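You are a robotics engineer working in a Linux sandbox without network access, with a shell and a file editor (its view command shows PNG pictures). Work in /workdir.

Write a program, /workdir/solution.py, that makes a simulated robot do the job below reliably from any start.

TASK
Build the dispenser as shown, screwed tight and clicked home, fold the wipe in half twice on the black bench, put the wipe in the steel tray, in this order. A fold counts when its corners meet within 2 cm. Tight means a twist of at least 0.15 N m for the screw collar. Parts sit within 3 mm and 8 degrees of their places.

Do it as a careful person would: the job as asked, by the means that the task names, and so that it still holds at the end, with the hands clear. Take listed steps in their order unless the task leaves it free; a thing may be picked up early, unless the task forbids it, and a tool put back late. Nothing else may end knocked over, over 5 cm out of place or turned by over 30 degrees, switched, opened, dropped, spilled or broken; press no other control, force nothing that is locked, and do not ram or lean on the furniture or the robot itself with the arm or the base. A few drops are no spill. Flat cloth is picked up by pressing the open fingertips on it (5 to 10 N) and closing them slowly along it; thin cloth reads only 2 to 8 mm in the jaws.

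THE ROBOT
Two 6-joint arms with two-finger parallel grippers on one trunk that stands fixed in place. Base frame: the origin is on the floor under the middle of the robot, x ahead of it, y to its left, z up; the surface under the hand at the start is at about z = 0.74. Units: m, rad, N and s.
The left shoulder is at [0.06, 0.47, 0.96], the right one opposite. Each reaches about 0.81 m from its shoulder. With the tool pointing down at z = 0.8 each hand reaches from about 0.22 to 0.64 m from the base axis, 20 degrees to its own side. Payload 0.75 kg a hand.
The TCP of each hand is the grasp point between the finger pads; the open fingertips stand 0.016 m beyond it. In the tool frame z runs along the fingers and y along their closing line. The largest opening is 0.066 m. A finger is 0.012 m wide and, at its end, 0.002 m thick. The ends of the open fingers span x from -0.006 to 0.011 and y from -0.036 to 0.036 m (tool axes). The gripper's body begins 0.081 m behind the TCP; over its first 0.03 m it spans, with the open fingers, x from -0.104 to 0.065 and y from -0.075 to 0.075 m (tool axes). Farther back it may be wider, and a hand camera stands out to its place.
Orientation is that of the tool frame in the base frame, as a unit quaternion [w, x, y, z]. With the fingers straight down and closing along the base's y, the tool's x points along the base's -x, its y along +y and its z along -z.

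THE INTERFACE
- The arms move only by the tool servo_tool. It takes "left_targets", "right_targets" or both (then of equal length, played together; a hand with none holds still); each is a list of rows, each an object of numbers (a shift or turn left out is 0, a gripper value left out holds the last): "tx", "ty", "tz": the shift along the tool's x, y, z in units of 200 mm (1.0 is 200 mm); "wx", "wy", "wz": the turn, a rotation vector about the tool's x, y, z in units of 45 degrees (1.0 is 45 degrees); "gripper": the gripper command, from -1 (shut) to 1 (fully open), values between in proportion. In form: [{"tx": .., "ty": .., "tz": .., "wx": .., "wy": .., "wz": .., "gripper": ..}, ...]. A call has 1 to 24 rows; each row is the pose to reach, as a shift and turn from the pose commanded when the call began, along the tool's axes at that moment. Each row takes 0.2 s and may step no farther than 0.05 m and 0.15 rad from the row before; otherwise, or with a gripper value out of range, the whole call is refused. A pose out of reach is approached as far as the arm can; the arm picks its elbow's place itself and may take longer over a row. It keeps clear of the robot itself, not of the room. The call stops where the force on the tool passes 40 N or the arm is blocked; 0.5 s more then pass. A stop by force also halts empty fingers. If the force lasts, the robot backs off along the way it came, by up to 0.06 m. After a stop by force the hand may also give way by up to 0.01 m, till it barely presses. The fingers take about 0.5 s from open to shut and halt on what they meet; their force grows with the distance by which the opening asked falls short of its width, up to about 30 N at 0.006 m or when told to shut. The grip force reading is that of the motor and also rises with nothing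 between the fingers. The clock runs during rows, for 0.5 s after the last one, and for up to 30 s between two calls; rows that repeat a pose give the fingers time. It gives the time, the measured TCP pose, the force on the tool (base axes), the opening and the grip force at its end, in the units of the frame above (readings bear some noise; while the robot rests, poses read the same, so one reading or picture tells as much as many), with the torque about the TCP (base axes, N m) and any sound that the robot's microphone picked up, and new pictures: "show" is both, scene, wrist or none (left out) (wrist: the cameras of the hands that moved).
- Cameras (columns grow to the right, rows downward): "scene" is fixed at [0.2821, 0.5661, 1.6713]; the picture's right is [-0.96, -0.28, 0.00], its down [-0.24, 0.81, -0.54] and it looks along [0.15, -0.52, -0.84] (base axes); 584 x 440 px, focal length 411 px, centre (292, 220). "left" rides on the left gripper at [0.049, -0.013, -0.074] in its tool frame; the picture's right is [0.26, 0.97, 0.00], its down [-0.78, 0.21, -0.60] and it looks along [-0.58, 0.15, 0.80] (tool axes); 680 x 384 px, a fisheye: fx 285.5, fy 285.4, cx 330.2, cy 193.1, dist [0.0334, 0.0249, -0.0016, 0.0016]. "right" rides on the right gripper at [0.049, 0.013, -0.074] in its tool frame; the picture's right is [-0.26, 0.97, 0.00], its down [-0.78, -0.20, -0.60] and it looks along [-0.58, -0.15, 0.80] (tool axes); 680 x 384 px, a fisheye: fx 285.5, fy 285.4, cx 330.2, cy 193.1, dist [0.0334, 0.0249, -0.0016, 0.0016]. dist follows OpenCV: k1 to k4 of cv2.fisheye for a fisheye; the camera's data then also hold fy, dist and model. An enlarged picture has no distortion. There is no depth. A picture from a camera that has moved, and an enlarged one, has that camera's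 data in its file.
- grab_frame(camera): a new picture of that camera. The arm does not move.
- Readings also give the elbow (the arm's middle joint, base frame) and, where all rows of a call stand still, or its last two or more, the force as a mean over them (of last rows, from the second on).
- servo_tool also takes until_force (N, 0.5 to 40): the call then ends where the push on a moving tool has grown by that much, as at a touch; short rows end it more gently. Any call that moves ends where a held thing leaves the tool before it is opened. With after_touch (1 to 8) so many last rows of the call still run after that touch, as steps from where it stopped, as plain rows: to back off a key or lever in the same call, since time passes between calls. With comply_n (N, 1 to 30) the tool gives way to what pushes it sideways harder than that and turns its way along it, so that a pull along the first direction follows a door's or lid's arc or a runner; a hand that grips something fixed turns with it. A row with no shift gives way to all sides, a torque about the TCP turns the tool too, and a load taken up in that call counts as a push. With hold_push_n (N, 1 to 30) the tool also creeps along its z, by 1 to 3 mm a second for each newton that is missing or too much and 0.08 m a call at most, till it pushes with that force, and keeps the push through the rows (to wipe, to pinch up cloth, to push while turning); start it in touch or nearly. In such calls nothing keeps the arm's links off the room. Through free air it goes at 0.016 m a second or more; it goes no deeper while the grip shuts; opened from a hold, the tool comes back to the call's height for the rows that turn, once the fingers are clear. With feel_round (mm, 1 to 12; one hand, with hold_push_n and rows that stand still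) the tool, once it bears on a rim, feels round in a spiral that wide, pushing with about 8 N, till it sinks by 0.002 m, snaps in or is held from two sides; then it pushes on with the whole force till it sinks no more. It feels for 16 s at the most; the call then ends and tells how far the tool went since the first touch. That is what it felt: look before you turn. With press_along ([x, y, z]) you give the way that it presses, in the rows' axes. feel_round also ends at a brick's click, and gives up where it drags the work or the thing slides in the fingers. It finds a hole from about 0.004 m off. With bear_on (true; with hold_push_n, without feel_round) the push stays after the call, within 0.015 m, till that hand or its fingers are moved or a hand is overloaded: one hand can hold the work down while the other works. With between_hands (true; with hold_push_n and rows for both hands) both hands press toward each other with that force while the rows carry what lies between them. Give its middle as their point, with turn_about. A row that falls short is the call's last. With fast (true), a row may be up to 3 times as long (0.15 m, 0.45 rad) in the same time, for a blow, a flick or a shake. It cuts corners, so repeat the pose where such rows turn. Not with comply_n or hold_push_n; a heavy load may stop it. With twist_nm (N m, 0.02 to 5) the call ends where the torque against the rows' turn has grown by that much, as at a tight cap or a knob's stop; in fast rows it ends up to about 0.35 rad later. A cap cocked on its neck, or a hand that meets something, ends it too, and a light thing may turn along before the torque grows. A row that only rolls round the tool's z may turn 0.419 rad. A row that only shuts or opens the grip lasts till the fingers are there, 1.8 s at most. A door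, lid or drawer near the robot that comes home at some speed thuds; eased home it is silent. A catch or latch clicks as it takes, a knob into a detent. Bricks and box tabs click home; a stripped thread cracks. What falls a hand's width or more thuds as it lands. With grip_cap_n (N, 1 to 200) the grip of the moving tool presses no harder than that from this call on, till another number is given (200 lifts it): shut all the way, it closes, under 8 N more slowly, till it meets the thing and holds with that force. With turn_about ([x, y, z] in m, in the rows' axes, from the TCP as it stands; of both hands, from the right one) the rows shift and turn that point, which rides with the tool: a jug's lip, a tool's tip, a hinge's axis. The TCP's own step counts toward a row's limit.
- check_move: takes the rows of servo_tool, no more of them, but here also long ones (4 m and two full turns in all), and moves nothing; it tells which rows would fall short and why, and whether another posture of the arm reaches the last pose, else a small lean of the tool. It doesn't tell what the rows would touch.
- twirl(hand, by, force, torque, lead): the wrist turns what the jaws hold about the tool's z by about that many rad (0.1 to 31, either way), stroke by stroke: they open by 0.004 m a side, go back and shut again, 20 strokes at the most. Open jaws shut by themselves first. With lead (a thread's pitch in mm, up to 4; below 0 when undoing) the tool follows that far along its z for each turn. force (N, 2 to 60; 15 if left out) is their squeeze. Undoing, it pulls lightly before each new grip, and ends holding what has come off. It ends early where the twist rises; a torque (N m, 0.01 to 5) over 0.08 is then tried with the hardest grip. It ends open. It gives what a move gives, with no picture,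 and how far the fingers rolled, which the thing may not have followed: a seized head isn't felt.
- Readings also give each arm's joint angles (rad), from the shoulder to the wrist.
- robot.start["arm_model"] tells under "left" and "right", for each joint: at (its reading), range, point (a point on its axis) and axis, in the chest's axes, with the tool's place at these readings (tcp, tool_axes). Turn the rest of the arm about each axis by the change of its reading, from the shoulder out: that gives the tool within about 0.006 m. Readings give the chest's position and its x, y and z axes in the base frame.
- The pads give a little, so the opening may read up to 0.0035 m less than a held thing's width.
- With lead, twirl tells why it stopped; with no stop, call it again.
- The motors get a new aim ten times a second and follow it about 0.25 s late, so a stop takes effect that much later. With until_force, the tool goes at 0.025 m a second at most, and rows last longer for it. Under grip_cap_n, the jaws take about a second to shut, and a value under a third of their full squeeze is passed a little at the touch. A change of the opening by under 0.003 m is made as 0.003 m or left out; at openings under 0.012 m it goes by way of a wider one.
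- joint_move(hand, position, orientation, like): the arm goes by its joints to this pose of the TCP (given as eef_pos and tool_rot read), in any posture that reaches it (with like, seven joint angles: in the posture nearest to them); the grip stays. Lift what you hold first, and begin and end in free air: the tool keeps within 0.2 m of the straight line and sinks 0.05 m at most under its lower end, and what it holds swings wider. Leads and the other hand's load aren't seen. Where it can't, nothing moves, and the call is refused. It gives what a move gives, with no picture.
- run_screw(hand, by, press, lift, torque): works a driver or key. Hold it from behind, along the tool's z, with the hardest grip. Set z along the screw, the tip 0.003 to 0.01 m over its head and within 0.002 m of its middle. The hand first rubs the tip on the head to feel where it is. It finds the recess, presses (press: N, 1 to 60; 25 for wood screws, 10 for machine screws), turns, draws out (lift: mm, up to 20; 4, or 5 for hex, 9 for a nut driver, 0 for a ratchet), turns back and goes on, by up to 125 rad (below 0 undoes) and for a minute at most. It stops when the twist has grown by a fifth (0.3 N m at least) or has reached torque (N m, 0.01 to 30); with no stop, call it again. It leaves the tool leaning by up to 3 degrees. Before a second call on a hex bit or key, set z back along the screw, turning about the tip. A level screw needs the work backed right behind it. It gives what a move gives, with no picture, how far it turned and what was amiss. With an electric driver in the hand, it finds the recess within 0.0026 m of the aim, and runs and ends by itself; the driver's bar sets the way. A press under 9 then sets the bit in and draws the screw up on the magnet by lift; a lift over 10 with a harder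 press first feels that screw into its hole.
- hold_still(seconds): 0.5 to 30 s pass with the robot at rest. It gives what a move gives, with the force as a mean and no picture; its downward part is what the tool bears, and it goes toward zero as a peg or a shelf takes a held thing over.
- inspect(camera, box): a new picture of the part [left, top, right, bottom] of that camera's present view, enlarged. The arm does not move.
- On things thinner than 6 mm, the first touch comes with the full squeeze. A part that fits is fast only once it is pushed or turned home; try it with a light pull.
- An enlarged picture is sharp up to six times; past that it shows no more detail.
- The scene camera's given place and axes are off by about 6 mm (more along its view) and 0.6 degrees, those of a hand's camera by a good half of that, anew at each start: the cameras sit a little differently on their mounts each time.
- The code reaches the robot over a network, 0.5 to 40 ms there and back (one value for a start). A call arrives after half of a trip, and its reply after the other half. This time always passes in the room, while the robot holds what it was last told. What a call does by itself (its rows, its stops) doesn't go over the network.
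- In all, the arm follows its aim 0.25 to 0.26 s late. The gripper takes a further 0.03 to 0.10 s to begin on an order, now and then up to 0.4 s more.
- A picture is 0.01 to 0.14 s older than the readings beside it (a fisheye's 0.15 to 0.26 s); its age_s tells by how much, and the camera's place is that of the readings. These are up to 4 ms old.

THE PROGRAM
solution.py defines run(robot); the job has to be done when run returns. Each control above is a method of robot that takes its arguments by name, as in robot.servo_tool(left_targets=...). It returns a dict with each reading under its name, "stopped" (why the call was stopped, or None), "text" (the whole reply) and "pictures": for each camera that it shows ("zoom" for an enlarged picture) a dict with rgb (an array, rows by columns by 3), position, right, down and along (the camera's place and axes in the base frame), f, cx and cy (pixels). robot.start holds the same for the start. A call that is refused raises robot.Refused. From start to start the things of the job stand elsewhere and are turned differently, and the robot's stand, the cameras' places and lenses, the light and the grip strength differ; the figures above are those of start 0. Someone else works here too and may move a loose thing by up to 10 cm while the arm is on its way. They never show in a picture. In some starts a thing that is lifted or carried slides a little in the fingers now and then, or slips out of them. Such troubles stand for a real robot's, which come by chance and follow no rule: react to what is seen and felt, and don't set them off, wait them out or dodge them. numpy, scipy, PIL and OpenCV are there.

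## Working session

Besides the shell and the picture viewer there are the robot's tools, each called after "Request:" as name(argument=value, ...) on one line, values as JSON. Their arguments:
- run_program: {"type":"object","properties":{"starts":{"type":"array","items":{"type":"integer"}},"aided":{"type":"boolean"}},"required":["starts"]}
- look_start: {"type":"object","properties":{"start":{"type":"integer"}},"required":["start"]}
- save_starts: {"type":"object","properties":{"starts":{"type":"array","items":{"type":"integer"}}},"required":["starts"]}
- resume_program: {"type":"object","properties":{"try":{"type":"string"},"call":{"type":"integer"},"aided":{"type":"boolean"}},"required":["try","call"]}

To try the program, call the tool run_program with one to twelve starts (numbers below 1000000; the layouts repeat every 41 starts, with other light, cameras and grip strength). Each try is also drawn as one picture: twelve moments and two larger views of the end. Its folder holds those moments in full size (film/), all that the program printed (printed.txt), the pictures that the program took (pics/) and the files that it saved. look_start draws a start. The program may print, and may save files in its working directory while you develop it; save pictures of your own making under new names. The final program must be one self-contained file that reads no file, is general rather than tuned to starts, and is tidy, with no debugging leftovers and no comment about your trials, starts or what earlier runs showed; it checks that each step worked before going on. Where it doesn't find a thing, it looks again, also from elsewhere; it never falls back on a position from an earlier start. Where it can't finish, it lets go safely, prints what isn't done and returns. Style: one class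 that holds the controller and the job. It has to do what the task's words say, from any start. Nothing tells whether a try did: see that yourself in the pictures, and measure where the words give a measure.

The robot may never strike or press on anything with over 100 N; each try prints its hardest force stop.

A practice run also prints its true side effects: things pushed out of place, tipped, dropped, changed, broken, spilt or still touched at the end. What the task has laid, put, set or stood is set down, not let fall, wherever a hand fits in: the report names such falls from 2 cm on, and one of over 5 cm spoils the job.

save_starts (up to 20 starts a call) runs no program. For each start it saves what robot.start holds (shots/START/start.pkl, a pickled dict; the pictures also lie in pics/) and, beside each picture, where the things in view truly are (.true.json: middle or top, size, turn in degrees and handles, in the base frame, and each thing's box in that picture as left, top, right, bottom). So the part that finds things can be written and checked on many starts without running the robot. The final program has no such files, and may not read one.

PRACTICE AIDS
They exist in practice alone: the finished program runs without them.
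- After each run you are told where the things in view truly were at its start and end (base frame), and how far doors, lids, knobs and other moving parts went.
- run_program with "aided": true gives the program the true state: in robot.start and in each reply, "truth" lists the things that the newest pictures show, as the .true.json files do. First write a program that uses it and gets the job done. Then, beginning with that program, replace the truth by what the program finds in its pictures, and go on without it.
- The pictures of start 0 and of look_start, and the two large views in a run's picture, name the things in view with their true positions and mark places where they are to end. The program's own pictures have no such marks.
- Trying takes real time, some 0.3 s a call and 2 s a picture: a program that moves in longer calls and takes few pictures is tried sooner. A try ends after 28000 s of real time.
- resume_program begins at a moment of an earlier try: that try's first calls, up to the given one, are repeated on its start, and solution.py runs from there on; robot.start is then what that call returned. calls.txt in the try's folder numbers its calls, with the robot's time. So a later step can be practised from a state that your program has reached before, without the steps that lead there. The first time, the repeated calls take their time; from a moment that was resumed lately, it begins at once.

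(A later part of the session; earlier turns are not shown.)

```bash
cd /workdir && cat src/40_survey.py src/50_plan.py
```

```text
    # ------------------------------------------------------------------ finding things

    def chart(self, view, origin, cell, counts, height):
        """The picture laid onto a level grid (rows along x), and how well each cell is seen; counts divide by 4."""
        coarse = np.moveaxis(np.mgrid[:counts[0] // 4, :counts[1] // 4], 0, 2) * 4 + 1.5
        points = np.dstack([origin + coarse * cell, np.full(coarse.shape[:2], height)])
        seen = self.in_sight(view, points.reshape(-1, 3)).reshape(points.shape[:2])
        weight = seen * np.clip(3 * unit(view.pose[:3, 3] - points)[..., 2] - 1.2, 0, 1)
        table = cv2.resize(np.dstack([self.project(view, points), seen, weight]).astype(np.float32), None, fx=4, fy=4)
        image = cv2.remap(view.rgb, table[..., :2].copy(), None, cv2.INTER_LINEAR, borderMode=cv2.BORDER_REPLICATE)
        return image, table[..., 3] * (table[..., 2] > 0.7)

    def slopes(self, views, form, origin, cell, counts, height):
        """Mean over the views of the direction in which the shape's colour, or the brightness, falls off."""
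        total, weights = 0, 0.4 * (len(views) > 1) + 1e-3
        width = form.blur / cell
        for view in views:
            image, weight = self.chart(view, origin, cell, counts, height)
            field = self.tint(image, form.hue) if form.hue else 0.6 * np.log(image.mean(2) + 20)
            seen = (weight > 0).astype(np.float32)
            field = cv2.GaussianBlur(field * seen, (0, 0), width) / (cv2.GaussianBlur(seen, (0, 0), width) + 1e-6)
            slope = -np.dstack(np.gradient(field)) * width * 2.5
            total += slope * (weight / (norm(slope) + 0.15))[..., None]
            weights += weight[..., None]
        return (total / weights).astype(np.float32)

    def candidates(self, form, views, centre, reach, yaws=None, count=1):
        """The likeliest resting poses of a shape within reach (along x and y) of a centre, each with its score."""
        cell = max(0.0015, form.blur / 1.3)
        counts = 4 * np.ceil((np.broadcast_to(reach, 2) + 1.3 * form.size) / (2 * cell)).astype(int)
        origin = np.asarray(centre)[:2] - (counts - 1) * cell / 2
        if yaws is None:
            yaws = np.arange(0, 2 * np.pi / form.sides, 3 * cell / form.size) if form.sides else [0.0]
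        fields = {height: self.slopes(views, form, origin, cell, counts, BENCH + height)
                  for height in {loop[0, 2] for loop, _ in form.marks}}
        half = int(max(norm(loop[:, :2]).max() for loop, _ in form.marks) / cell) + 2
        samples = [(*resample(loop, cell / 2), sign) for loop, sign in form.marks]
        scores = []
        for yaw in yaws:
            kernels = {height: np.zeros((2 * half + 1, 2 * half + 1, 2), np.float32) for height in fields}
            for (loop, _), (points, tangents, sign) in zip(form.marks, samples):
                R = turn(Z * yaw)[:2]
                cells = np.round(points @ R.T / cell).astype(int) + half
                np.add.at(kernels[loop[0, 2]], tuple(cells.T), sign * np.cross(tangents, Z) @ R.T)
            scores.append(sum(cv2.filter2D(fields[height][..., i], -1, kernel[..., i], borderType=cv2.BORDER_CONSTANT)
                              for height, kernel in kernels.items() for i in (0, 1)))
        best = np.max(scores, axis=0) / sum(len(points) for points, _, _ in samples)
        peaks = np.argwhere(best == ndimage.maximum_filter(best, half))
        peaks = peaks[np.all(np.abs(peaks - (counts - 1) / 2) * cell <= reach, axis=1)]
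        found = []
        for i, k in sorted(peaks, key=lambda peak: -best[tuple(peak)])[:count]:
            yaw = yaws[np.argmax([score[i, k] for score in scores])]
            found.append(Record(score=best[i, k], pose=pose([*origin + [i * cell, k * cell], BENCH], turn(Z * yaw)) @ form.rest))
        return found

    # ------------------------------------------------------------------ calibration

    def set_place(self, name, T, form=None, spread=(1, 1, 0.0003, 0.002, 0.002, 1)):
        """Take a thing to stand at a new place, known so well beforehand."""
        self.places[name] = Record(form=form or FORMS[name], pose=T, guess=T, spread=np.array(spread, float))
        return self.places[name]

    def others(self, *names):
        """Shapes and poses of the things that may hide the named ones."""
        return [(place.form, place.pose) for name, place in self.places.items() if name not in names + ('wipe',)]

    def note_sighting(self, view, place, T, firmness, pull=np.zeros(6)):
        """Keep the pose at which a view shows a thing, and how firmly it shows that, in the camera's frame."""
        axes = np.kron(np.eye(2), view.pose[:3, :3])
        loosen = np.linalg.inv(np.eye(6) + firmness * np.square([0.0004] * 3 + [0.01] * 3))
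        self.sightings.append(Record(arm=view.arm, q=view.q, place=place, pose=inverse(view.pose) @ T,
                                     firmness=axes.T @ loosen @ firmness @ axes, pull=axes.T @ loosen @ pull))

    def note_bearing(self, view, place, T):
        ray = unit(apply(T, place.form.middle) - view.pose[:3, 3])
        self.note_sighting(view, place, T, np.pad(np.eye(3) - np.outer(ray, ray), (0, 3)) / place.form.blur ** 2)

    def calibrate(self, leniencies=(4, 3)):
        """Adjust the arms' errors and the things' places till all sightings agree as well as they can."""
        places = list({id(sighting.place): sighting.place for sighting in self.sightings}.values())
        n = len(ARM_ERRORS)
        slots = {id(arm): np.arange(n) + n * i for i, arm in enumerate(self.arms)}
        slots.update({id(place): np.arange(6) + 2 * n + 6 * i for i, place in enumerate(places)})
        for leniency in leniencies:
            prior = 1 / np.concatenate([ARM_ERRORS] * 2 + [place.spread for place in places]) ** 2
            matrix = np.diag(prior)
            vector = -prior * np.concatenate([arm.errors for arm in self.arms]
                                             + [offset(place.guess, place.pose, place.form.middle) for place in places])
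            cameras = {}
            for sighting in self.sightings:
                arm, place = sighting.arm, sighting.place
                if id(sighting.q) not in cameras:
                    camera = self.camera(arm, sighting.q)
                    nudged = [self.camera(arm, sighting.q, arm.errors + nudge) for nudge in 1e-4 * np.eye(n)]
                    cameras[id(sighting.q)] = camera, 1e4 * np.array([offset(camera, T) for T in nudged])
                camera, sway = cameras[id(sighting.q)]
                lever = apply(place.pose, place.form.middle) - camera[:3, 3]
                moved = np.c_[sway[:, :3] + np.cross(sway[:, 3:], lever), sway[:, 3:]]
                effect = np.kron(np.eye(2), camera[:3, :3].T) @ np.c_[-moved.T, np.eye(6)]
                miss = offset(sighting.pose, inverse(camera) @ place.pose, place.form.middle)
                sighting.misfit = np.sqrt(abs(miss @ sighting.firmness @ miss))
                weight = 1 / (1 + (sighting.misfit / leniency) ** 2)
                index = np.r_[slots[id(arm)], slots[id(place)]]
                matrix[np.ix_(index, index)] += weight * effect.T @ sighting.firmness @ effect
                vector[index] += weight * effect.T @ (sighting.pull - sighting.firmness @ miss)
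            step = np.linalg.solve(matrix, vector)
            for arm in self.arms:
                arm.errors += step[slots[id(arm)]]
            for place in places:
                shift, rotation = step[slots[id(place)]].reshape(2, 3)
                place.pose = shifted(turned(place.pose, rotation, apply(place.pose, place.form.middle)), shift)

    def recalibrate(self, views, leniencies):
        self.calibrate(leniencies)
        for view in views:
            view.pose = self.camera(view.arm, view.q)

    def rough_calibration(self, views):
        """Calibrate on what stands out in single pictures: the coloured parts and the wipe's corners."""
        for name in ('bottle', 'collar', 'sleeve', 'cover'):
            hits = [(view, hit) for view in views if view.arm is self.left
                    for hit in self.candidates(FORMS[name], [view], *PARTS_AREA) if hit.score > 0.5]
            groups = [[(view, hit) for view, hit in hits if norm((hit.pose - one.pose)[:3, 3]) < 0.06] for _, one in hits]
            group = max(groups, key=lambda members: sum(hit.score for _, hit in members), default=[])
            if len(group) > 1:
                place = self.set_place(name, pose(group[0][1].pose[:3, 3]))
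                for view, hit in group:
                    self.note_bearing(view, place, pose(hit.pose[:3, 3]))
        wipe = self.candidates(FORMS['wipe'], [view for view in views if view.arm is self.right], *WIPE_AREA)[0]
        for i in range(4):
            guess = wipe.pose @ turned(pose((-0.152, -0.152, 0)), Z * i * np.pi / 2, np.zeros(3))
            place = self.set_place(f'corner {i}', guess, FORMS['corner'])
            for view in views:
                for hit in self.candidates(place.form, [view], guess[:3, 3], 0.05, azimuth(guess[:, 0]) + np.arange(-2, 3) * 0.12):
                    if hit.score > 0.45:
                        self.note_bearing(view, place, hit.pose)
        self.recalibrate(views, (30, 10, 4, 2, 2))

    def locate(self, name, views, area):
        """Find a thing at rest in the area; tells whether the views bear it out."""
        form = FORMS[name]
        spread = (0.01, 0.01, 0.002, 0.03, 0.03, 0.1) if name == 'pump' else (0.01, 0.01, 0.0003, 0.002, 0.002, 0.1)
        others = self.others(name)
        best = Record(merit=0.75, pose=None)
        for hit in self.candidates(form, views, *area, count=4):
            middle = apply(hit.pose, form.middle)
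            if 2 * hit.score + 0.9 > best.merit and not any(depth_in(other, T, middle) > -0.004 for other, T in others):
                fit = self.fit(views, form, hit.pose, spread, others=others)
                merit = 2 * hit.score + fit.support * fit.count / (fit.count + 60)
                if merit > best.merit:
                    best = Record(merit=merit, guess=hit.pose, pose=fit.pose)
        if best.pose is not None:
            self.set_place(name, best.guess, spread=(1, 1, *spread[2:5], 1)).pose = best.pose
        self.note('locate', name, best.merit, best.pose is not None and best.pose[:3, 3])  # dev
        return best.pose is not None

    def fine_calibration(self, views):
        """Calibrate on the edges of all that has been located."""
        self.sightings = []
        for view in views:
            for name, place in self.places.items():
                if name not in ('leaflet', 'tray') and self.in_sight(view, apply(place.pose, [place.form.middle]))[0]:
                    fit = self.fit([view], place.form, place.pose, [0.003] * 3 + [0.01] * 3, others=self.others(name))
                    if fit.support > 0.55 and fit.count > 30:
                        self.note_sighting(view, place, fit.pose, 0.1 * fit.firmness, 0.1 * fit.pull)
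        self.recalibrate(views, (8, 4, 3))

    def tour(self, arm, stations):
        """Pictures from a number of stations over the bench."""
        views = []
        for *position, yaw, lean, toward in stations:
            self.travel(arm, pose(position, downward(yaw, lean, toward)), OPENING)
            views.append(self.look(arm))
        return views

    def survey(self):
        """Calibrate both arms and find everything on the bench."""
        left, right = self.arms
        self.park(right)
        near = self.tour(left, STATIONS['left'])
        self.park(left)
        far = self.tour(right, STATIONS['right'])
        self.park(right)
        self.interpret(near, far)

    def interpret(self, near, far):
        self.rough_calibration(near + far)
        self.locate('leaflet', near + far, LEAFLET_AREA)
        for group in (('bottle', 'collar', 'sleeve', 'cover'), ('stand', 'nest', 'dish', 'pump')):
            for name in group:
                self.places.pop(name, None)
                self.locate(name, near, PARTS_AREA)
            self.fine_calibration(near + far)
        self.locate('tray', far, TRAY_AREA)
        self.ground = faces(np.array([place.pose[:2, 3] for name, place in self.places.items() if name in (*STEPS, 'nest', 'stand')]))

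    def park(self, arm):
        self.travel(arm, pose((0.35, arm.shoulder[1], 0.98), downward(0)), OPENING)

    # ------------------------------------------------------------------ keeping clear

    def obstacles(self, *spared):
        """Points on all that stands on the bench, but for the named things."""
        return np.vstack([ROBOT_STAND] + [apply(T, form.skin) for form, T in self.others(*spared) if form.bodies])

    def clearance(self, arm, T, opening, cloud, held=None):
        """Least room between the points and the arm at this pose, with what it holds; the palm keeps 8 mm more."""
        local = apply(inverse(T), cloud)
        local = local[norm(local + Z * 0.07) < 0.21]
        beside = local[norm(local + Z * 0.03) < 0.11]
        beside[:, 1] = np.abs(beside[:, 1]) - opening / 2
        tests = [(planes, local, 0.008) for planes in PALM_FACES] + [(planes, beside, 0) for planes in FINGER_FACES]
        rooms = [(points @ planes[:, :3].T + planes[:, 3]).max(1).min() - more for planes, points, more in tests if len(points)]
        if held and len(local):
            inside, corners = apply(inverse(held.pose), local), held.form.corners
            rooms.append(np.maximum(corners.min(0) - inside, inside - corners.max(0)).max(1).min())
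            rooms.append(apply(T @ held.pose, corners)[:, 2].min() - BENCH)
        q = self.joints(arm, T)
        forearm = -heading(q[0]) * np.sin(q[1] + q[2]) - Z * np.cos(q[1] + q[2])
        high = cloud[cloud[:, 2] > BENCH + 0.06] - apply(T, -Z * arm.lengths[2])
        rooms.append(norm(high - np.outer(np.clip(high @ forearm, 0, arm.lengths[1]), forearm)).min() - 0.045)
        return min(0.04, apply(T, np.vstack(PALM))[:, 2].min() - BENCH - 0.006, *rooms)

    def travel(self, arm, goal, opening=None):
        """Go to a pose in free air, over what stands in the way."""
        self.anchor(arm)
        start, cloud = self.tool(arm), self.obstacles()
        width = arm.width if opening is None else max(arm.width, opening)
        wanted = min(0.02, *[self.clearance(arm, T, width, cloud, arm.held) - 0.003 for T in (start, goal)])
        top = max(start[2, 3], goal[2, 3])
        detours = [[]] + [[shifted(T, Z * (top + rise - T[2, 3]) - X * back * (T[0, 3] > 0.45)) for T in (start, goal)]
                          for rise, back in ((0, 0), (0.04, 0), (0.08, 0), (0.04, 0.06), (0.12, 0), (0.12, 0.08))]
        best = (-np.inf, None)
        for detour in detours:
            stops = [start] + [T for T in detour if min(norm((T - end)[:3, 3]) for end in (start, goal)) > 0.004] + [goal]
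            path = np.vstack([self.line(arm, b, a) for a, b in zip(stops, stops[1:])])
            poses = [self.tool(arm, q) for q in path]
            room = min(self.clearance(arm, T, width, cloud, arm.held) - 0.05 * max(0, self.strain(arm, T) - 1.2) for T in poses)
            if room > best[0]:
                best = (room, path)
            if room >= wanted:
                break
        return self.drive([(arm, best[1], opening)], relax=True)

    def effort(self, arm, T, opening, cloud, rise):
        """Cost of coming down to a pose from so far above it; infinite if the arm can't or would hit something."""
        above = shifted(T, Z * rise)
        strain = max(self.strain(arm, T), self.strain(arm, above))
        if strain >= 1:
            return np.inf
        room = min(self.clearance(arm, shifted(T, Z * up), opening, cloud) for up in (0, 0.012, rise))
        return np.inf if room < 0.0005 else 2 * strain ** 2 + 0.005 / room

    # ------------------------------------------------------------------ choosing grasps

    @staticmethod
    def grasp(height, roll, pitch):
        """The tool's pose in a part's frame: across its diameter at a height, pitched away from its axis."""
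        R = turn(Z * roll) @ turn(Y * pitch) @ downward(0)
        return pose(Z * height - R @ PAD, R)

    @staticmethod
    def off_bench(T, opening):
        """The pose, raised if the fingertips would come too near the bench."""
        tips = apply(T, block((-1, 9), (-500 * opening - 2, 500 * opening + 2), (16,)))
        return shifted(T, Z * max(0, BENCH + 0.003 - tips[:, 2].min()))

    def plan_transfer(self, arm, name, grip, source, targets, rise, upright):
        """The best way to take a part from its pose to one of the target poses, or None.

        upright tells how much it matters that the tool stays near the part's axis.
        """
        height, span = grip
        opening, cloud = min(OPENING, span + 0.015), self.obstacles(name)
        level = azimuth(source[2, :3]) if abs(source[2, 2]) < 0.98 else azimuth(source[:3, :3].T @ (source[:3, 3] - arm.shoulder))
        options = []
        for pitch in np.radians(np.arange(-150, 151, 10)):
            end_on = 0.8 * np.exp(-((pitch - 0.5) / 0.22) ** 2)     # seen along its axis, a part's tilt doesn't show
            for roll in level + np.arange(24) * np.pi / 12:
                T = self.off_bench(source @ self.grasp(height, roll, pitch), opening)
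                if T[2, 2] < -0.6 and self.strain(arm, T) < 1:
                    twist = abs(self.joints(arm, T)[5] - arm.q[5])
                    cost = upright * pitch ** 2 + end_on + np.arccos(-T[2, 2]) ** 2 + 3 * T[2, 1] ** 2 + 0.04 * twist
                    options.append((cost, roll, pitch, T))
        best, ends = Record(cost=np.inf), {}
        for cost, roll, pitch, T in sorted(options, key=lambda option: option[0]):
            if cost < best.cost:
                cost += self.effort(arm, T, opening, cloud, 0.05)
            if cost >= best.cost:
                continue
            key = (roll if name == 'bottle' else 0.0, pitch)
            if key not in ends:
                poses = [target @ self.grasp(height, *key) for target in targets]
                ends[key] = [(self.effort(arm, end, opening, cloud, rise), end) for end in poses if end[2, 2] < -0.3]
            for effort, end in ends[key]:
                total = cost + effort + 0.04 * np.abs(self.joints(arm, end) - self.joints(arm, T))[3:].sum()
                if total < best.cost:
                    best = Record(cost=total, start=T, end=end, pitch=pitch, point=Z * height, span=span, opening=opening)
        return best if best.cost < np.inf else None
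```

```bash
cd /workdir && cat src/60_build.py
```

```text
    # ------------------------------------------------------------------ close looks

    def hiders(self, arm, name, tool):
        """What may hide a thing from the hand at this pose; the parts on which it is stacked don't."""
        middle = apply(self.places[name].pose, self.places[name].form.middle)
        gaps = {other: middle - apply(place.pose, place.form.middle) for other, place in self.places.items()}
        below = [other for other, gap in gaps.items() if norm(gap[:2]) < 0.012 and gap[2] > 0 and other != 'nest']
        return self.others(name, *below) + ([(arm.held.form, tool @ arm.held.pose)] if arm.held else [])

    def sight(self, arm, name, reach=0.012):
        """Take an enlarged look at a thing; gives its pose as seen from here, or None if it isn't at its place."""
        place = self.places[name]
        view = self.look(arm, apply(place.pose, place.form.corners))
        others = self.hiders(arm, name, self.tool(arm))
        start = self.search(view, place.form, [place.pose], reach, others)
        spread = np.minimum(np.hypot(place.spread, [0, 0, 0.001, 0.003, 0.003, 0]), [0.01] * 3 + [0.1] * 3)
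        fit = self.fit([view], place.form, place.pose, spread, start, others=others)
        self.trace('sight ' + name, view, place.form, fit, place.pose, others)  # dev
        if fit.support < 0.45:
            return None
        seen = inverse(view.pose) @ fit.pose
        if norm(offset(place.pose, fit.pose, place.form.middle)[:3]) > 0.004:
            place = self.renew_place(name, fit.pose)
        self.note_sighting(view, place, fit.pose, 0.1 * fit.firmness, 0.1 * fit.pull)
        self.recalibrate([view], (6, 3))
        return view.pose @ seen

    def renew_place(self, name, T=None):
        """A thing has been stirred or moved, so that earlier sightings no longer tell where it is."""
        place = self.places[name]
        T = place.pose if T is None else T
        return self.set_place(name, shifted(T, Z * (place.guess - T)[2, 3]), place.form, place.spread)

    def viewpoint(self, arm, name, poses):
        """The tool pose from which most of a thing is seen from near by, past the fingers and what they hold."""
        place, cloud = self.places[name], self.obstacles()

        def merit(T):
            views = [self.imagine(arm, shifted(T, 0.004 * heading(side))) for side in (0, 2.1, 4.2)]
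            others = self.hiders(arm, name, T)
            count = min(len(self.edges(view, place.form, place.pose, others, count=40).points) for view in views)
            return (np.log(count + 1) - 3 * norm(apply(place.pose, place.form.middle) - T[:3, 3])
                    - 200 * max(0, 0.010 - self.clearance(arm, T, arm.width, cloud, arm.held))
                    - 10 * max(0, self.strain(arm, T) - 0.9))

        return max(poses, key=merit)

    def visit(self, arm, name, rotation):
        """Go and look at a thing, with the tool's axes as given."""
        place = self.places[name]
        top = apply(place.pose, place.form.middle)
        top[2] = apply(place.pose, place.form.corners)[:, 2].max()
        spots = [(x, y, z) for z in (0.045, 0.08, 0.12) for y in (-0.004, -0.035) for x in (0.002, 0.022)]
        if arm.width < OPENING - 0.004:
            self.jaws(arm, OPENING)
        self.travel(arm, self.viewpoint(arm, name, [pose(top - rotation @ spot, rotation) for spot in spots]))
        return self.sight(arm, name)

    def check_held(self, arm):
        """Measure how the part sits in the fingers; tells whether it could be made out."""
        held = arm.held
        view = self.look(arm, apply(self.tool(arm) @ held.pose, held.form.corners))
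        tool = self.tool(arm, view.q)
        guess, pivot = tool @ held.pose, apply(tool, PAD)
        best = Record(support=0.45, pose=None)
        for spin in (0, -0.1, 0.1, -0.2, 0.2, -0.3, 0.3) if held.form.sides > 1 else (0,):
            for tilt in (0, -0.2, 0.2, -0.4, 0.4):
                if best.support < 0.8:
                    spun = turned(guess, guess[:3, 2] * spin)
                    tries = [turned(spun, tool[:3, 1] * (tilt + more), pivot) for more in (0, -0.07, 0.07)]
                    start = self.search(view, held.form, tries, 0.01)
                    fit = self.fit([view], held.form, guess, (0.004, 0.002, 0.004, 0.05, 0.15, 0.1), start, tool[:3, :3])
                    best = max(best, fit, key=lambda each: each.support)
        self.trace('held ' + held.name, view, held.form, fit if best.pose is None else best, guess)  # dev
        if best.pose is not None:
            held.pose = inverse(tool) @ best.pose
        return best.pose is not None

    # ------------------------------------------------------------------ things gone astray

    def lose(self, name, reason, last=None):
        """Give up a thing's place and with it the present attempt."""
        place = self.places.pop(name, None)
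        self.missing[name] = place.pose[:3, 3] if last is None else last
        raise Mishap(f'the {name} {reason}')

    def check_grip(self, arm, reply):
        """End the attempt if the held part has left the fingers."""
        if arm.held and (arm.width < arm.held.span - 0.004 or 'left the tool' in str(reply['stopped'])):
            name, last = arm.held.name, self.tool(arm)[:3, 3]
            self.probe(name, 'slipped')  # dev
            self.let_go(arm, arm.held.opening)
            self.lose(name, 'slipped out of the fingers', last)

    def find(self, name):
        """Look for a thing round the spot where it was last, then over all that side of the bench."""
        arm, views = self.left, []
        if name in self.missing:
            way = (self.missing[name] - arm.shoulder)[:2]
            spot = arm.shoulder[:2] + unit(way) * np.clip(norm(way) - 0.02, 0.3, 0.54)
            lean = np.clip((norm(way) - 0.42) * 2.2, 0.1, 0.6)
            views = self.tour(arm, [(*spot + 0.05 * side * heading(azimuth(way) + np.pi / 2)[:2], 0.9,
                                     azimuth(way) + 0.8 * side, lean, azimuth(way)) for side in (-1, 0, 1)])
            if self.locate(name, views, (self.missing[name], 0.14)):
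                return
        if not self.locate(name, views + self.tour(arm, STATIONS['left']), PARTS_AREA):
            raise Mishap(f'the {name} is nowhere to be seen')

    def persist(self, step, *arguments, attempts=6):
        """Try a step till it works."""
        for attempt in range(1, attempts + 1):
            try:
                return step(*arguments)
            except Mishap as mishap:
                self.note('MISHAP', mishap)  # dev
                if attempt == attempts:
                    raise Unfinished(mishap) from None
                print(f'Trying again: {mishap}.')

    # ------------------------------------------------------------------ handling parts

    def rise(self, arm, height):
        self.move(arm, shifted(self.tool(arm), Z * height), speed=0.015, free=False)

    def lower(self, arm, goal, heights):
        """Sink through these heights over a pose; gives the height reached, or that at which the hand is held up."""
        for height in heights:
            self.move(arm, shifted(goal, Z * height), speed=0.006, free=False, steady=True)
            reached = offset(goal, self.tool(arm), PAD)[2]
            self.note('lower', height, offset(goal, self.tool(arm), PAD)[:3], arm.force[2])  # dev
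            if reached > height + 0.005:
                break
        return reached

    def pick(self, arm, name, plan):
        """Take a part off the bench by the planned grasp."""
        source, point = self.places[name].pose, plan.point
        self.note('plan', name, plan.cost, plan.pitch, self.joints(arm, plan.start), self.joints(arm, plan.end))  # dev
        seen = self.visit(arm, name, plan.start[:3, :3])
        if seen is None:
            self.lose(name, 'has been moved')
        shift = offset(source, seen, point)[:3]
        if norm(shift) > 0.007:
            raise Mishap(f'the {name} has been moved')
        goal = self.off_bench(shifted(turned(plan.start, swing(source[:3, 2], seen[:3, 2]), apply(source, point)), shift),
                              plan.opening)
        self.travel(arm, shifted(goal, Z * 0.028), plan.opening)
        if self.lower(arm, goal, (0.012, 0)) < 0.005:
            self.settle(arm, goal, PAD, 0.0018)
            self.jaws(arm, 0, grip_cap_n=200)
        self.note('gripped', arm.width, offset(goal, self.tool(arm), PAD))  # dev
        if abs(arm.width - plan.span) > 0.0035:
            self.let_go(arm, plan.opening)
            self.lose(name, 'was not between the fingers')
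        arm.held = Record(name=name, form=self.places.pop(name).form, pose=inverse(self.tool(arm)) @ seen,
                          span=plan.span, opening=plan.opening, source=goal)
        arm.held.pose[1, 3] -= apply(arm.held.pose, point)[1]
        self.rise(arm, 0.03 + STEPS[name].clear * (seen[2, 3] > BENCH + 0.06))

    def let_go(self, arm, opening):
        """Stop pushing, open the jaws and draw the hand clear."""
        arm.held = None
        self.ease(arm)
        self.jaws(arm, opening)
        self.rise(arm, 0.035)

    def free_spots(self, arm, name):
        """The two roomiest spots, within easy reach, on the part of the bench where the parts stood."""
        grid = np.mgrid[0.25:0.7:0.02, -0.1:0.7:0.02].reshape(2, -1).T
        grid = grid[(np.c_[grid, np.ones(len(grid))] @ self.ground.T).max(1) < -0.01]
        corners = np.array([self.places[f'corner {i}'].pose[:3, 3] for i in range(4)])
        cloud = np.vstack([self.obstacles(name), resample(corners, 0.02)[0]])
        room = np.minimum(cKDTree(cloud[:, :2]).query(grid)[0], 0.12)
        merit = room - 0.25 * np.abs(norm(grid - arm.shoulder[:2]) - 0.42)
        first = grid[merit.argmax()]
        second = grid[(merit - (norm(grid - first) < 0.08)).argmax()]
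        return [np.r_[first, BENCH], np.r_[second, BENCH]]

    def resting_poses(self, name, spot, yaws):
        """Poses in which a part lies on a spot of the bench, with room round it."""
        form, near = FORMS[name], cKDTree(self.obstacles(name)[:, :2])
        centred = shifted(form.rest, -apply(form.rest, form.middle) * [1, 1, 0])
        poses = [pose(spot, turn(Z * yaw)) @ centred @ pose(rotation=turn(Z * roll))
                 for yaw in yaws for roll in ((0, np.pi) if name == 'pump' else (0,))]
        return [T for T in poses if near.query(apply(T, form.skin)[:, :2])[0].min() > 0.02]

    def set_down(self, arm, goal):
        """Put the held part on the bench with the tool at about this pose."""
        held = arm.held
        self.travel(arm, shifted(goal, Z * 0.03))
        self.check_held(arm)
        goal = shifted(goal, Z * (BENCH - apply(goal @ held.pose, held.form.corners)[:, 2].min()))
        self.lower(arm, self.off_bench(goal, arm.width), (0.01, -0.001))
        part = self.tool(arm) @ held.pose
        self.let_go(arm, held.opening)
        yaw = azimuth(part[:, 2 if held.name == 'pump' else 0])
        self.set_place(held.name, pose([*part[:2, 3], BENCH], turn(Z * yaw)) @ held.form.rest)

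    def put_aside(self, arm):
        """Set the held part down where there is room."""
        held, cloud = arm.held, self.obstacles()
        poses = [target @ inverse(held.pose) for spot in self.free_spots(arm, held.name)
                 for target in self.resting_poses(held.name, spot, np.arange(12) * np.pi / 6)] + [held.source]
        self.set_down(arm, min(poses, key=lambda T: min(self.effort(arm, self.off_bench(T, held.opening), held.opening, cloud, 0.04), 50)
                               + norm((T - held.source)[:3, 3])))

    def shift_part(self, arm, name, limit):
        """Move a part to where it is easier to take, if the grasp then costs less than the limit; tells whether it has."""
        yaws = np.arange(12) * np.pi / 6
        stops = [self.resting_poses(name, spot, group) for spot in self.free_spots(arm, name)
                 for group in (yaws[:, None] if name == 'pump' else [yaws])]
        onward = [(plan.cost, targets) for targets in stops if targets and (plan := self.plan_fitting(arm, name, targets[0]))]
        limit = min([limit] + [cost + 0.6 for cost, _ in onward])
        targets = [target for cost, group in onward if cost < limit for target in group]
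        plans = [self.plan_transfer(arm, name, grip, self.places[name].pose, targets, 0.04, 0) for grip in GRIPS[name]]
        plan = min(filter(None, plans), key=lambda plan: plan.cost + 20 * norm(plan.point), default=None)
        if plan:
            self.pick(arm, name, plan)
            self.set_down(arm, plan.end)
        return plan is not None

    # ------------------------------------------------------------------ the dispenser

    def level(self, name):
        """Height of a part's origin when it has been put in its place."""
        if name == 'nest':
            return BENCH
        step = STEPS['pump' if name == 'stem' else name]
        return self.level(step.onto) + step.seat

    def seats(self, name):
        """The poses in which a part may end."""
        nest = self.places['nest'].pose
        turns = azimuth(nest[:, 0]) + np.linspace(0, 2 * np.pi, 4 if name == 'bottle' else 24, endpoint=False)
        return [pose([*nest[:2, 3], self.level(name)], turn(Z * angle)) for angle in turns]

    def plan_fitting(self, arm, name, source=None):
        source = self.places[name].pose if source is None else source
        return self.plan_transfer(arm, name, GRIPS[name][0], source, self.seats(name), STEPS[name].clear + 0.016, 1.5)

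    def awkward_parts(self, arm):
        """The parts that will be hard or impossible to get at when their turn has come, each with its cost."""
        present, costs = dict(self.places), {}
        for name in STEPS:
            plan = self.plan_fitting(arm, name)
            costs[name] = plan.cost if plan else np.inf
            self.set_place(name, self.seats(name)[0])
        self.places = present
        return {name: cost for name, cost in costs.items() if cost > AWKWARD}

    def lay_out(self):
        """Make sure of all the parts, and fetch forward those that the dispenser would stand in the way of."""
        for name in ('nest', *STEPS):
            if name not in self.places:
                self.find(name)
        for _ in STEPS:
            if not any(self.shift_part(self.left, name, cost - 2) for name, cost in self.awkward_parts(self.left).items()):
                break

    def tool_for(self, arm, rotation, origin, yaw=None):
        """The tool pose, with axes near these, that holds the part upright at this place."""
        part = rotation @ arm.held.pose[:3, :3]
        part = turn(swing(part[:, 2], Z)) @ part
        if yaw is not None:
            part = turn(Z * wrap(yaw - azimuth(part[:, 0]), np.pi / 2)) @ part
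        return pose(origin, part) @ inverse(arm.held.pose)

    def line_up(self, arm, rotation):
        """Look at the work and at the held part from close by; gives the tool pose that seats the part, or None."""
        name = arm.held.name
        step, place = STEPS[name], self.places[STEPS[name].onto]
        yaw = azimuth(place.pose[:, 0]) if name == 'bottle' else None
        above = self.tool_for(arm, rotation, place.pose[:3, 3] + Z * (step.seat + step.clear + 0.016), yaw)
        asides = [Z * 0] + [far * heading(side) for far in (0.018, 0.032, 0.05) for side in np.arange(8) * np.pi / 4]
        self.travel(arm, self.viewpoint(arm, step.onto, [shifted(above, aside) for aside in asides]))
        base = self.sight(arm, step.onto, 0.008)
        base = place.pose if base is None else base
        if not self.check_held(arm):
            return None
        top = apply(base, Z * place.form.corners[:, 2].max())
        return self.tool_for(arm, rotation, np.r_[top[:2], base[2, 3] + step.seat], yaw)

    def enter(self, arm, goal):
        """Ease the held part past the edge on which it may catch; tells whether it has got past."""
        step = STEPS[arm.held.name]
        nose = apply(arm.held.pose, Z * arm.held.form.corners[:, 2].min())
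        slant = self.slant(arm, apply(goal, nose) + Z * step.rim)
        ready = shifted(goal, Z * step.rim - slant * 0.004)
        self.move(arm, ready, speed=0.008, relax=True)
        self.settle(arm, ready, nose, step.play / 3)
        self.before = offset(ready, self.tool(arm), nose)[:3]  # dev
        for _ in range(3):
            depth = step.rim - offset(goal, self.tool(arm), nose)[2]
            if depth < 0.004:
                self.nudge(arm, nose, slant * max(0.0045 - depth, 0.003))
        depth = step.rim - offset(goal, self.tool(arm), nose)[2]
        self.after = offset(shifted(goal, Z * step.rim + slant * depth), self.tool(arm), nose)[:3], depth  # dev
        self.note('entered', depth * 1000, self.before + slant * self.before[2], self.after[0], arm.force[2])  # dev
        if depth > 0.0025 and step.floor:
            return self.check_held(arm) and (self.tool(arm) @ arm.held.pose)[2, 2] > np.cos(0.07)
        return depth > 0.0025

    def insert(self, arm, rotation):
        """Bring the held part down onto its seat, lifting it and lining it up anew if it catches."""
        name = arm.held.name
        step = STEPS[name]
        for attempt in range(14):
            goal = self.line_up(arm, turn(Z * 0.13 * np.sin(2 * attempt)) @ rotation)
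            if goal is None:
                break
            goal = shifted(goal, heading(2.4 * attempt) * 0.0005 * np.sqrt(max(0, attempt - 2)))
            above = shifted(goal, Z * (step.clear + 0.014))
            self.travel(arm, above)
            if self.enter(arm, goal) and self.lower(arm, goal, np.arange(-0.002, step.rim - 0.008, 0.015)[::-1]) < 0.0045:
                return goal
            self.probe(name, 'caught')  # dev
            self.move(arm, above, speed=0.008, free=False)
            self.stir()
        self.put_aside(arm)
        raise Mishap(f'the {name} would not go on')

    def stir(self):
        """The bottle is loose in the nest: after a touch, all that is built may stand a little differently."""
        for name in self.built:
            self.renew_place('stem' if name == 'pump' else name)

    def push_home(self, arm, name, goal):
        """Press a push fit till it snaps: first in the grip, then with the fingertips on its middle."""
        held, rotation = arm.held, goal[:3, :3]
        for force in (10, 17):
            if 'snap' not in self.sounds:
                self.press(arm, held.pose[:3, 3], force)
                self.note('press', force, offset(goal, self.tool(arm), PAD), arm.force)  # dev
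                self.probe(name, 'pressed')  # dev
        top = apply(self.tool(arm) @ held.pose, Z * STEPS[name].floor)
        self.let_go(arm, held.opening)
        if 'snap' not in self.sounds:
            self.jaws(arm, 0)
            touch = pose(top - rotation @ TIP, rotation)
            self.move(arm, shifted(touch, Z * 0.012), speed=0.01, relax=True)
            self.settle(arm, shifted(touch, Z * 0.012), TIP, 0.001)
            self.lower(arm, touch, (0.003, -0.003))
            for force in (18, 25, 31):
                if 'snap' not in self.sounds:
                    self.press(arm, TIP, force)
                    self.note('press top', force, offset(touch, self.tool(arm), TIP), arm.force)  # dev
                    self.probe(name, 'pressed')  # dev
            self.ease(arm)
            self.rise(arm, 0.03)

    def fit_part(self, name):
        """Put the next part in its place and see that it is there."""
        arm, step = self.left, STEPS[name]
        for needed in (step.onto, name):
            if needed not in self.places:
                self.find(needed)
        for last_chance in (False, True):
            plan = self.plan_fitting(arm, name)
            if last_chance or (plan and plan.cost < AWKWARD) or not self.shift_part(arm, name, plan.cost - 2 if plan else np.inf):
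                break
        if not plan:
            self.lose(name, "can't be reached where it is")
        self.pick(arm, name, plan)
        self.sounds = ''
        goal = self.insert(arm, plan.end[:3, :3])
        part = self.tool(arm) @ arm.held.pose
        if step.floor:
            self.push_home(arm, name, goal)
        else:
            self.let_go(arm, plan.opening)
        self.stir()
        height = self.level(name)
        self.set_place(name, pose([*part[:2, 3], height], turn(Z * azimuth(part[:, 0]))), spread=(1, 1, 0.004, 0.05, 0.05, 1))
        seen = self.visit(arm, name, self.easy_rotation(arm, part[:3, 3]))
        self.probe(name, 'done')  # dev
        if step.floor:
            if 'snap' not in self.sounds:
                raise Mishap(f'the {name} has not snapped home')
        elif seen is None:
            self.lose(name, 'has not stayed in its place')
        elif seen[2, 3] > height + 0.005 or seen[2, 2] < np.cos(0.13):
            raise Mishap(f'the {name} is not right down')
        part = self.places.pop(name).pose
        self.set_place('stem' if name == 'pump' else name, pose([*part[:2, 3], height], turn(Z * azimuth(part[:, 0]))),
                       spread=(1, 1, 0.002 if name == 'collar' else 0.0005, 0.006, 0.006, 1))
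        self.built.append(name)

    def easy_rotation(self, arm, point):
        """Tool axes that suit the arm over a point, with the wrist rolled about as it is now."""
        way = (point - arm.shoulder)[:2]
        return downward(azimuth(way) - np.clip(arm.q[5], -2.3, 2.3), np.clip((norm(way) - 0.42) * 2.4, -0.3, 0.6), azimuth(way))

    def plan_stroke(self, arm):
        """The longest stroke round the collar that the arm has room for: its first tool axes and its angle."""
        centre, cloud = self.places['collar'].pose[:3, 3] + Z * 0.0055, self.obstacles('collar', 'bottle')
        first, best = azimuth(centre - arm.shoulder) + 2.7, (0.0, None)
        for pitch in (0, 0.2, 0.35, 0.5, 0.65):
            rotations = [turn(Z * (first - 0.1 * i)) @ downward(0, pitch) for i in range(55)]
            poses = [pose(centre - R @ HUB, R) for R in rotations]
            usable = [max(self.strain(arm, T), self.strain(arm, shifted(T, Z * 0.03)) - 0.2) < 0.75
                      and self.clearance(arm, T, OPENING, cloud) > 0.004 for T in poses]
            for run, in ndimage.find_objects(ndimage.label(usable)[0]):
                angle = 0.1 * (run.stop - run.start - 1)
                if angle > 1.15 * best[0]:
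                    best = (angle, rotations[run.start])
        if best[0] < 0.3:
            raise Unfinished('the arm has no room to turn the collar')
        return best

    def stroke(self, arm, angle, rotation):
        """Turn the collar on with a light grip and, where it stops, tighten it; tells whether it is tight."""
        seen = self.visit(arm, 'collar', rotation)
        centre = (self.places['collar'].pose if seen is None else seen)[:3, 3] + Z * 0.0055
        goal = pose(centre - rotation @ HUB, rotation)
        self.travel(arm, shifted(goal, Z * 0.025))
        self.move(arm, goal, 0.056, speed=0.01, relax=True)
        self.settle(arm, goal, HUB, 0.001)
        self.jaws(arm, 0, grip_cap_n=12)
        if abs(arm.width - GRIPS['collar'][0][1]) > 0.004:
            self.let_go(arm, 0.056)
            raise Mishap('the collar was not between the fingers')
        start, load = self.tool(arm), self.loading(arm, HUB, force=3)
        angles = np.linspace(0, angle, int(angle / 0.1) + 2)[1:]
        path = [self.joints(arm, shifted(turned(goal, -Z * a, centre), -Z * LEAD * a)) + load for a in angles]
        reply = self.drive([(arm, path, None)], free=False, steady=rotation[2, 2] < -0.999, twist_nm=0.18)
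        done = wrap(-turn_vector(self.tool(arm)[:3, :3] @ start[:3, :3].T)[2] - 2.8) + 2.8
        self.note('turn', angle, rotation[2, 2], done, offset(goal, self.tool(arm), HUB)[:3], arm.force, arm.torque[2])  # dev
        self.probe('collar', 'turn')  # dev
        tight = False
        if reply['stopped']:
            self.jaws(arm, 0, grip_cap_n=200)
            for _ in range(10):
                if not tight:
                    self.press(arm, HUB, 3, twist=0.55)
                    self.note('tighten', offset(goal, self.tool(arm), HUB), arm.force, arm.torque[2])  # dev
                    tight = arm.torque[2] > 0.42
            self.probe('collar', 'tight')  # dev
        self.let_go(arm, 0.056)
        place = self.places['collar']
        place.guess[2, 3] = max(place.guess[2, 3] - LEAD * done, self.level('pump') + COLLAR_HOME)
        self.stir()
        return tight

    def screw_collar(self):
        """Screw the collar down stroke by stroke, and see that it is tight only once it is right down."""
        arm = self.left
        angle, rotation = self.plan_stroke(arm)
        if not any(self.stroke(arm, angle, rotation) for _ in range(int(16 / angle) + 2)):
            raise Mishap('the collar does not get tight')
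        seen = self.visit(arm, 'collar', self.easy_rotation(arm, self.places['collar'].pose[:3, 3]))
        self.probe('collar', 'screwed')  # dev
        if seen is None or seen[2, 3] > self.level('pump') + COLLAR_HOME + 0.0035:
            raise Mishap('the collar has jammed before it was down')

    def build_dispenser(self):
        self.persist(self.lay_out)
        for name in STEPS:
            self.persist(self.fit_part, name)
            if name == 'collar':
                self.persist(self.screw_collar, attempts=3)
            self.save(name)  # dev

    def note(self, *words): pass  # dev
    def trace(self, *words): pass  # dev
    def probe(self, *words): pass  # dev
```

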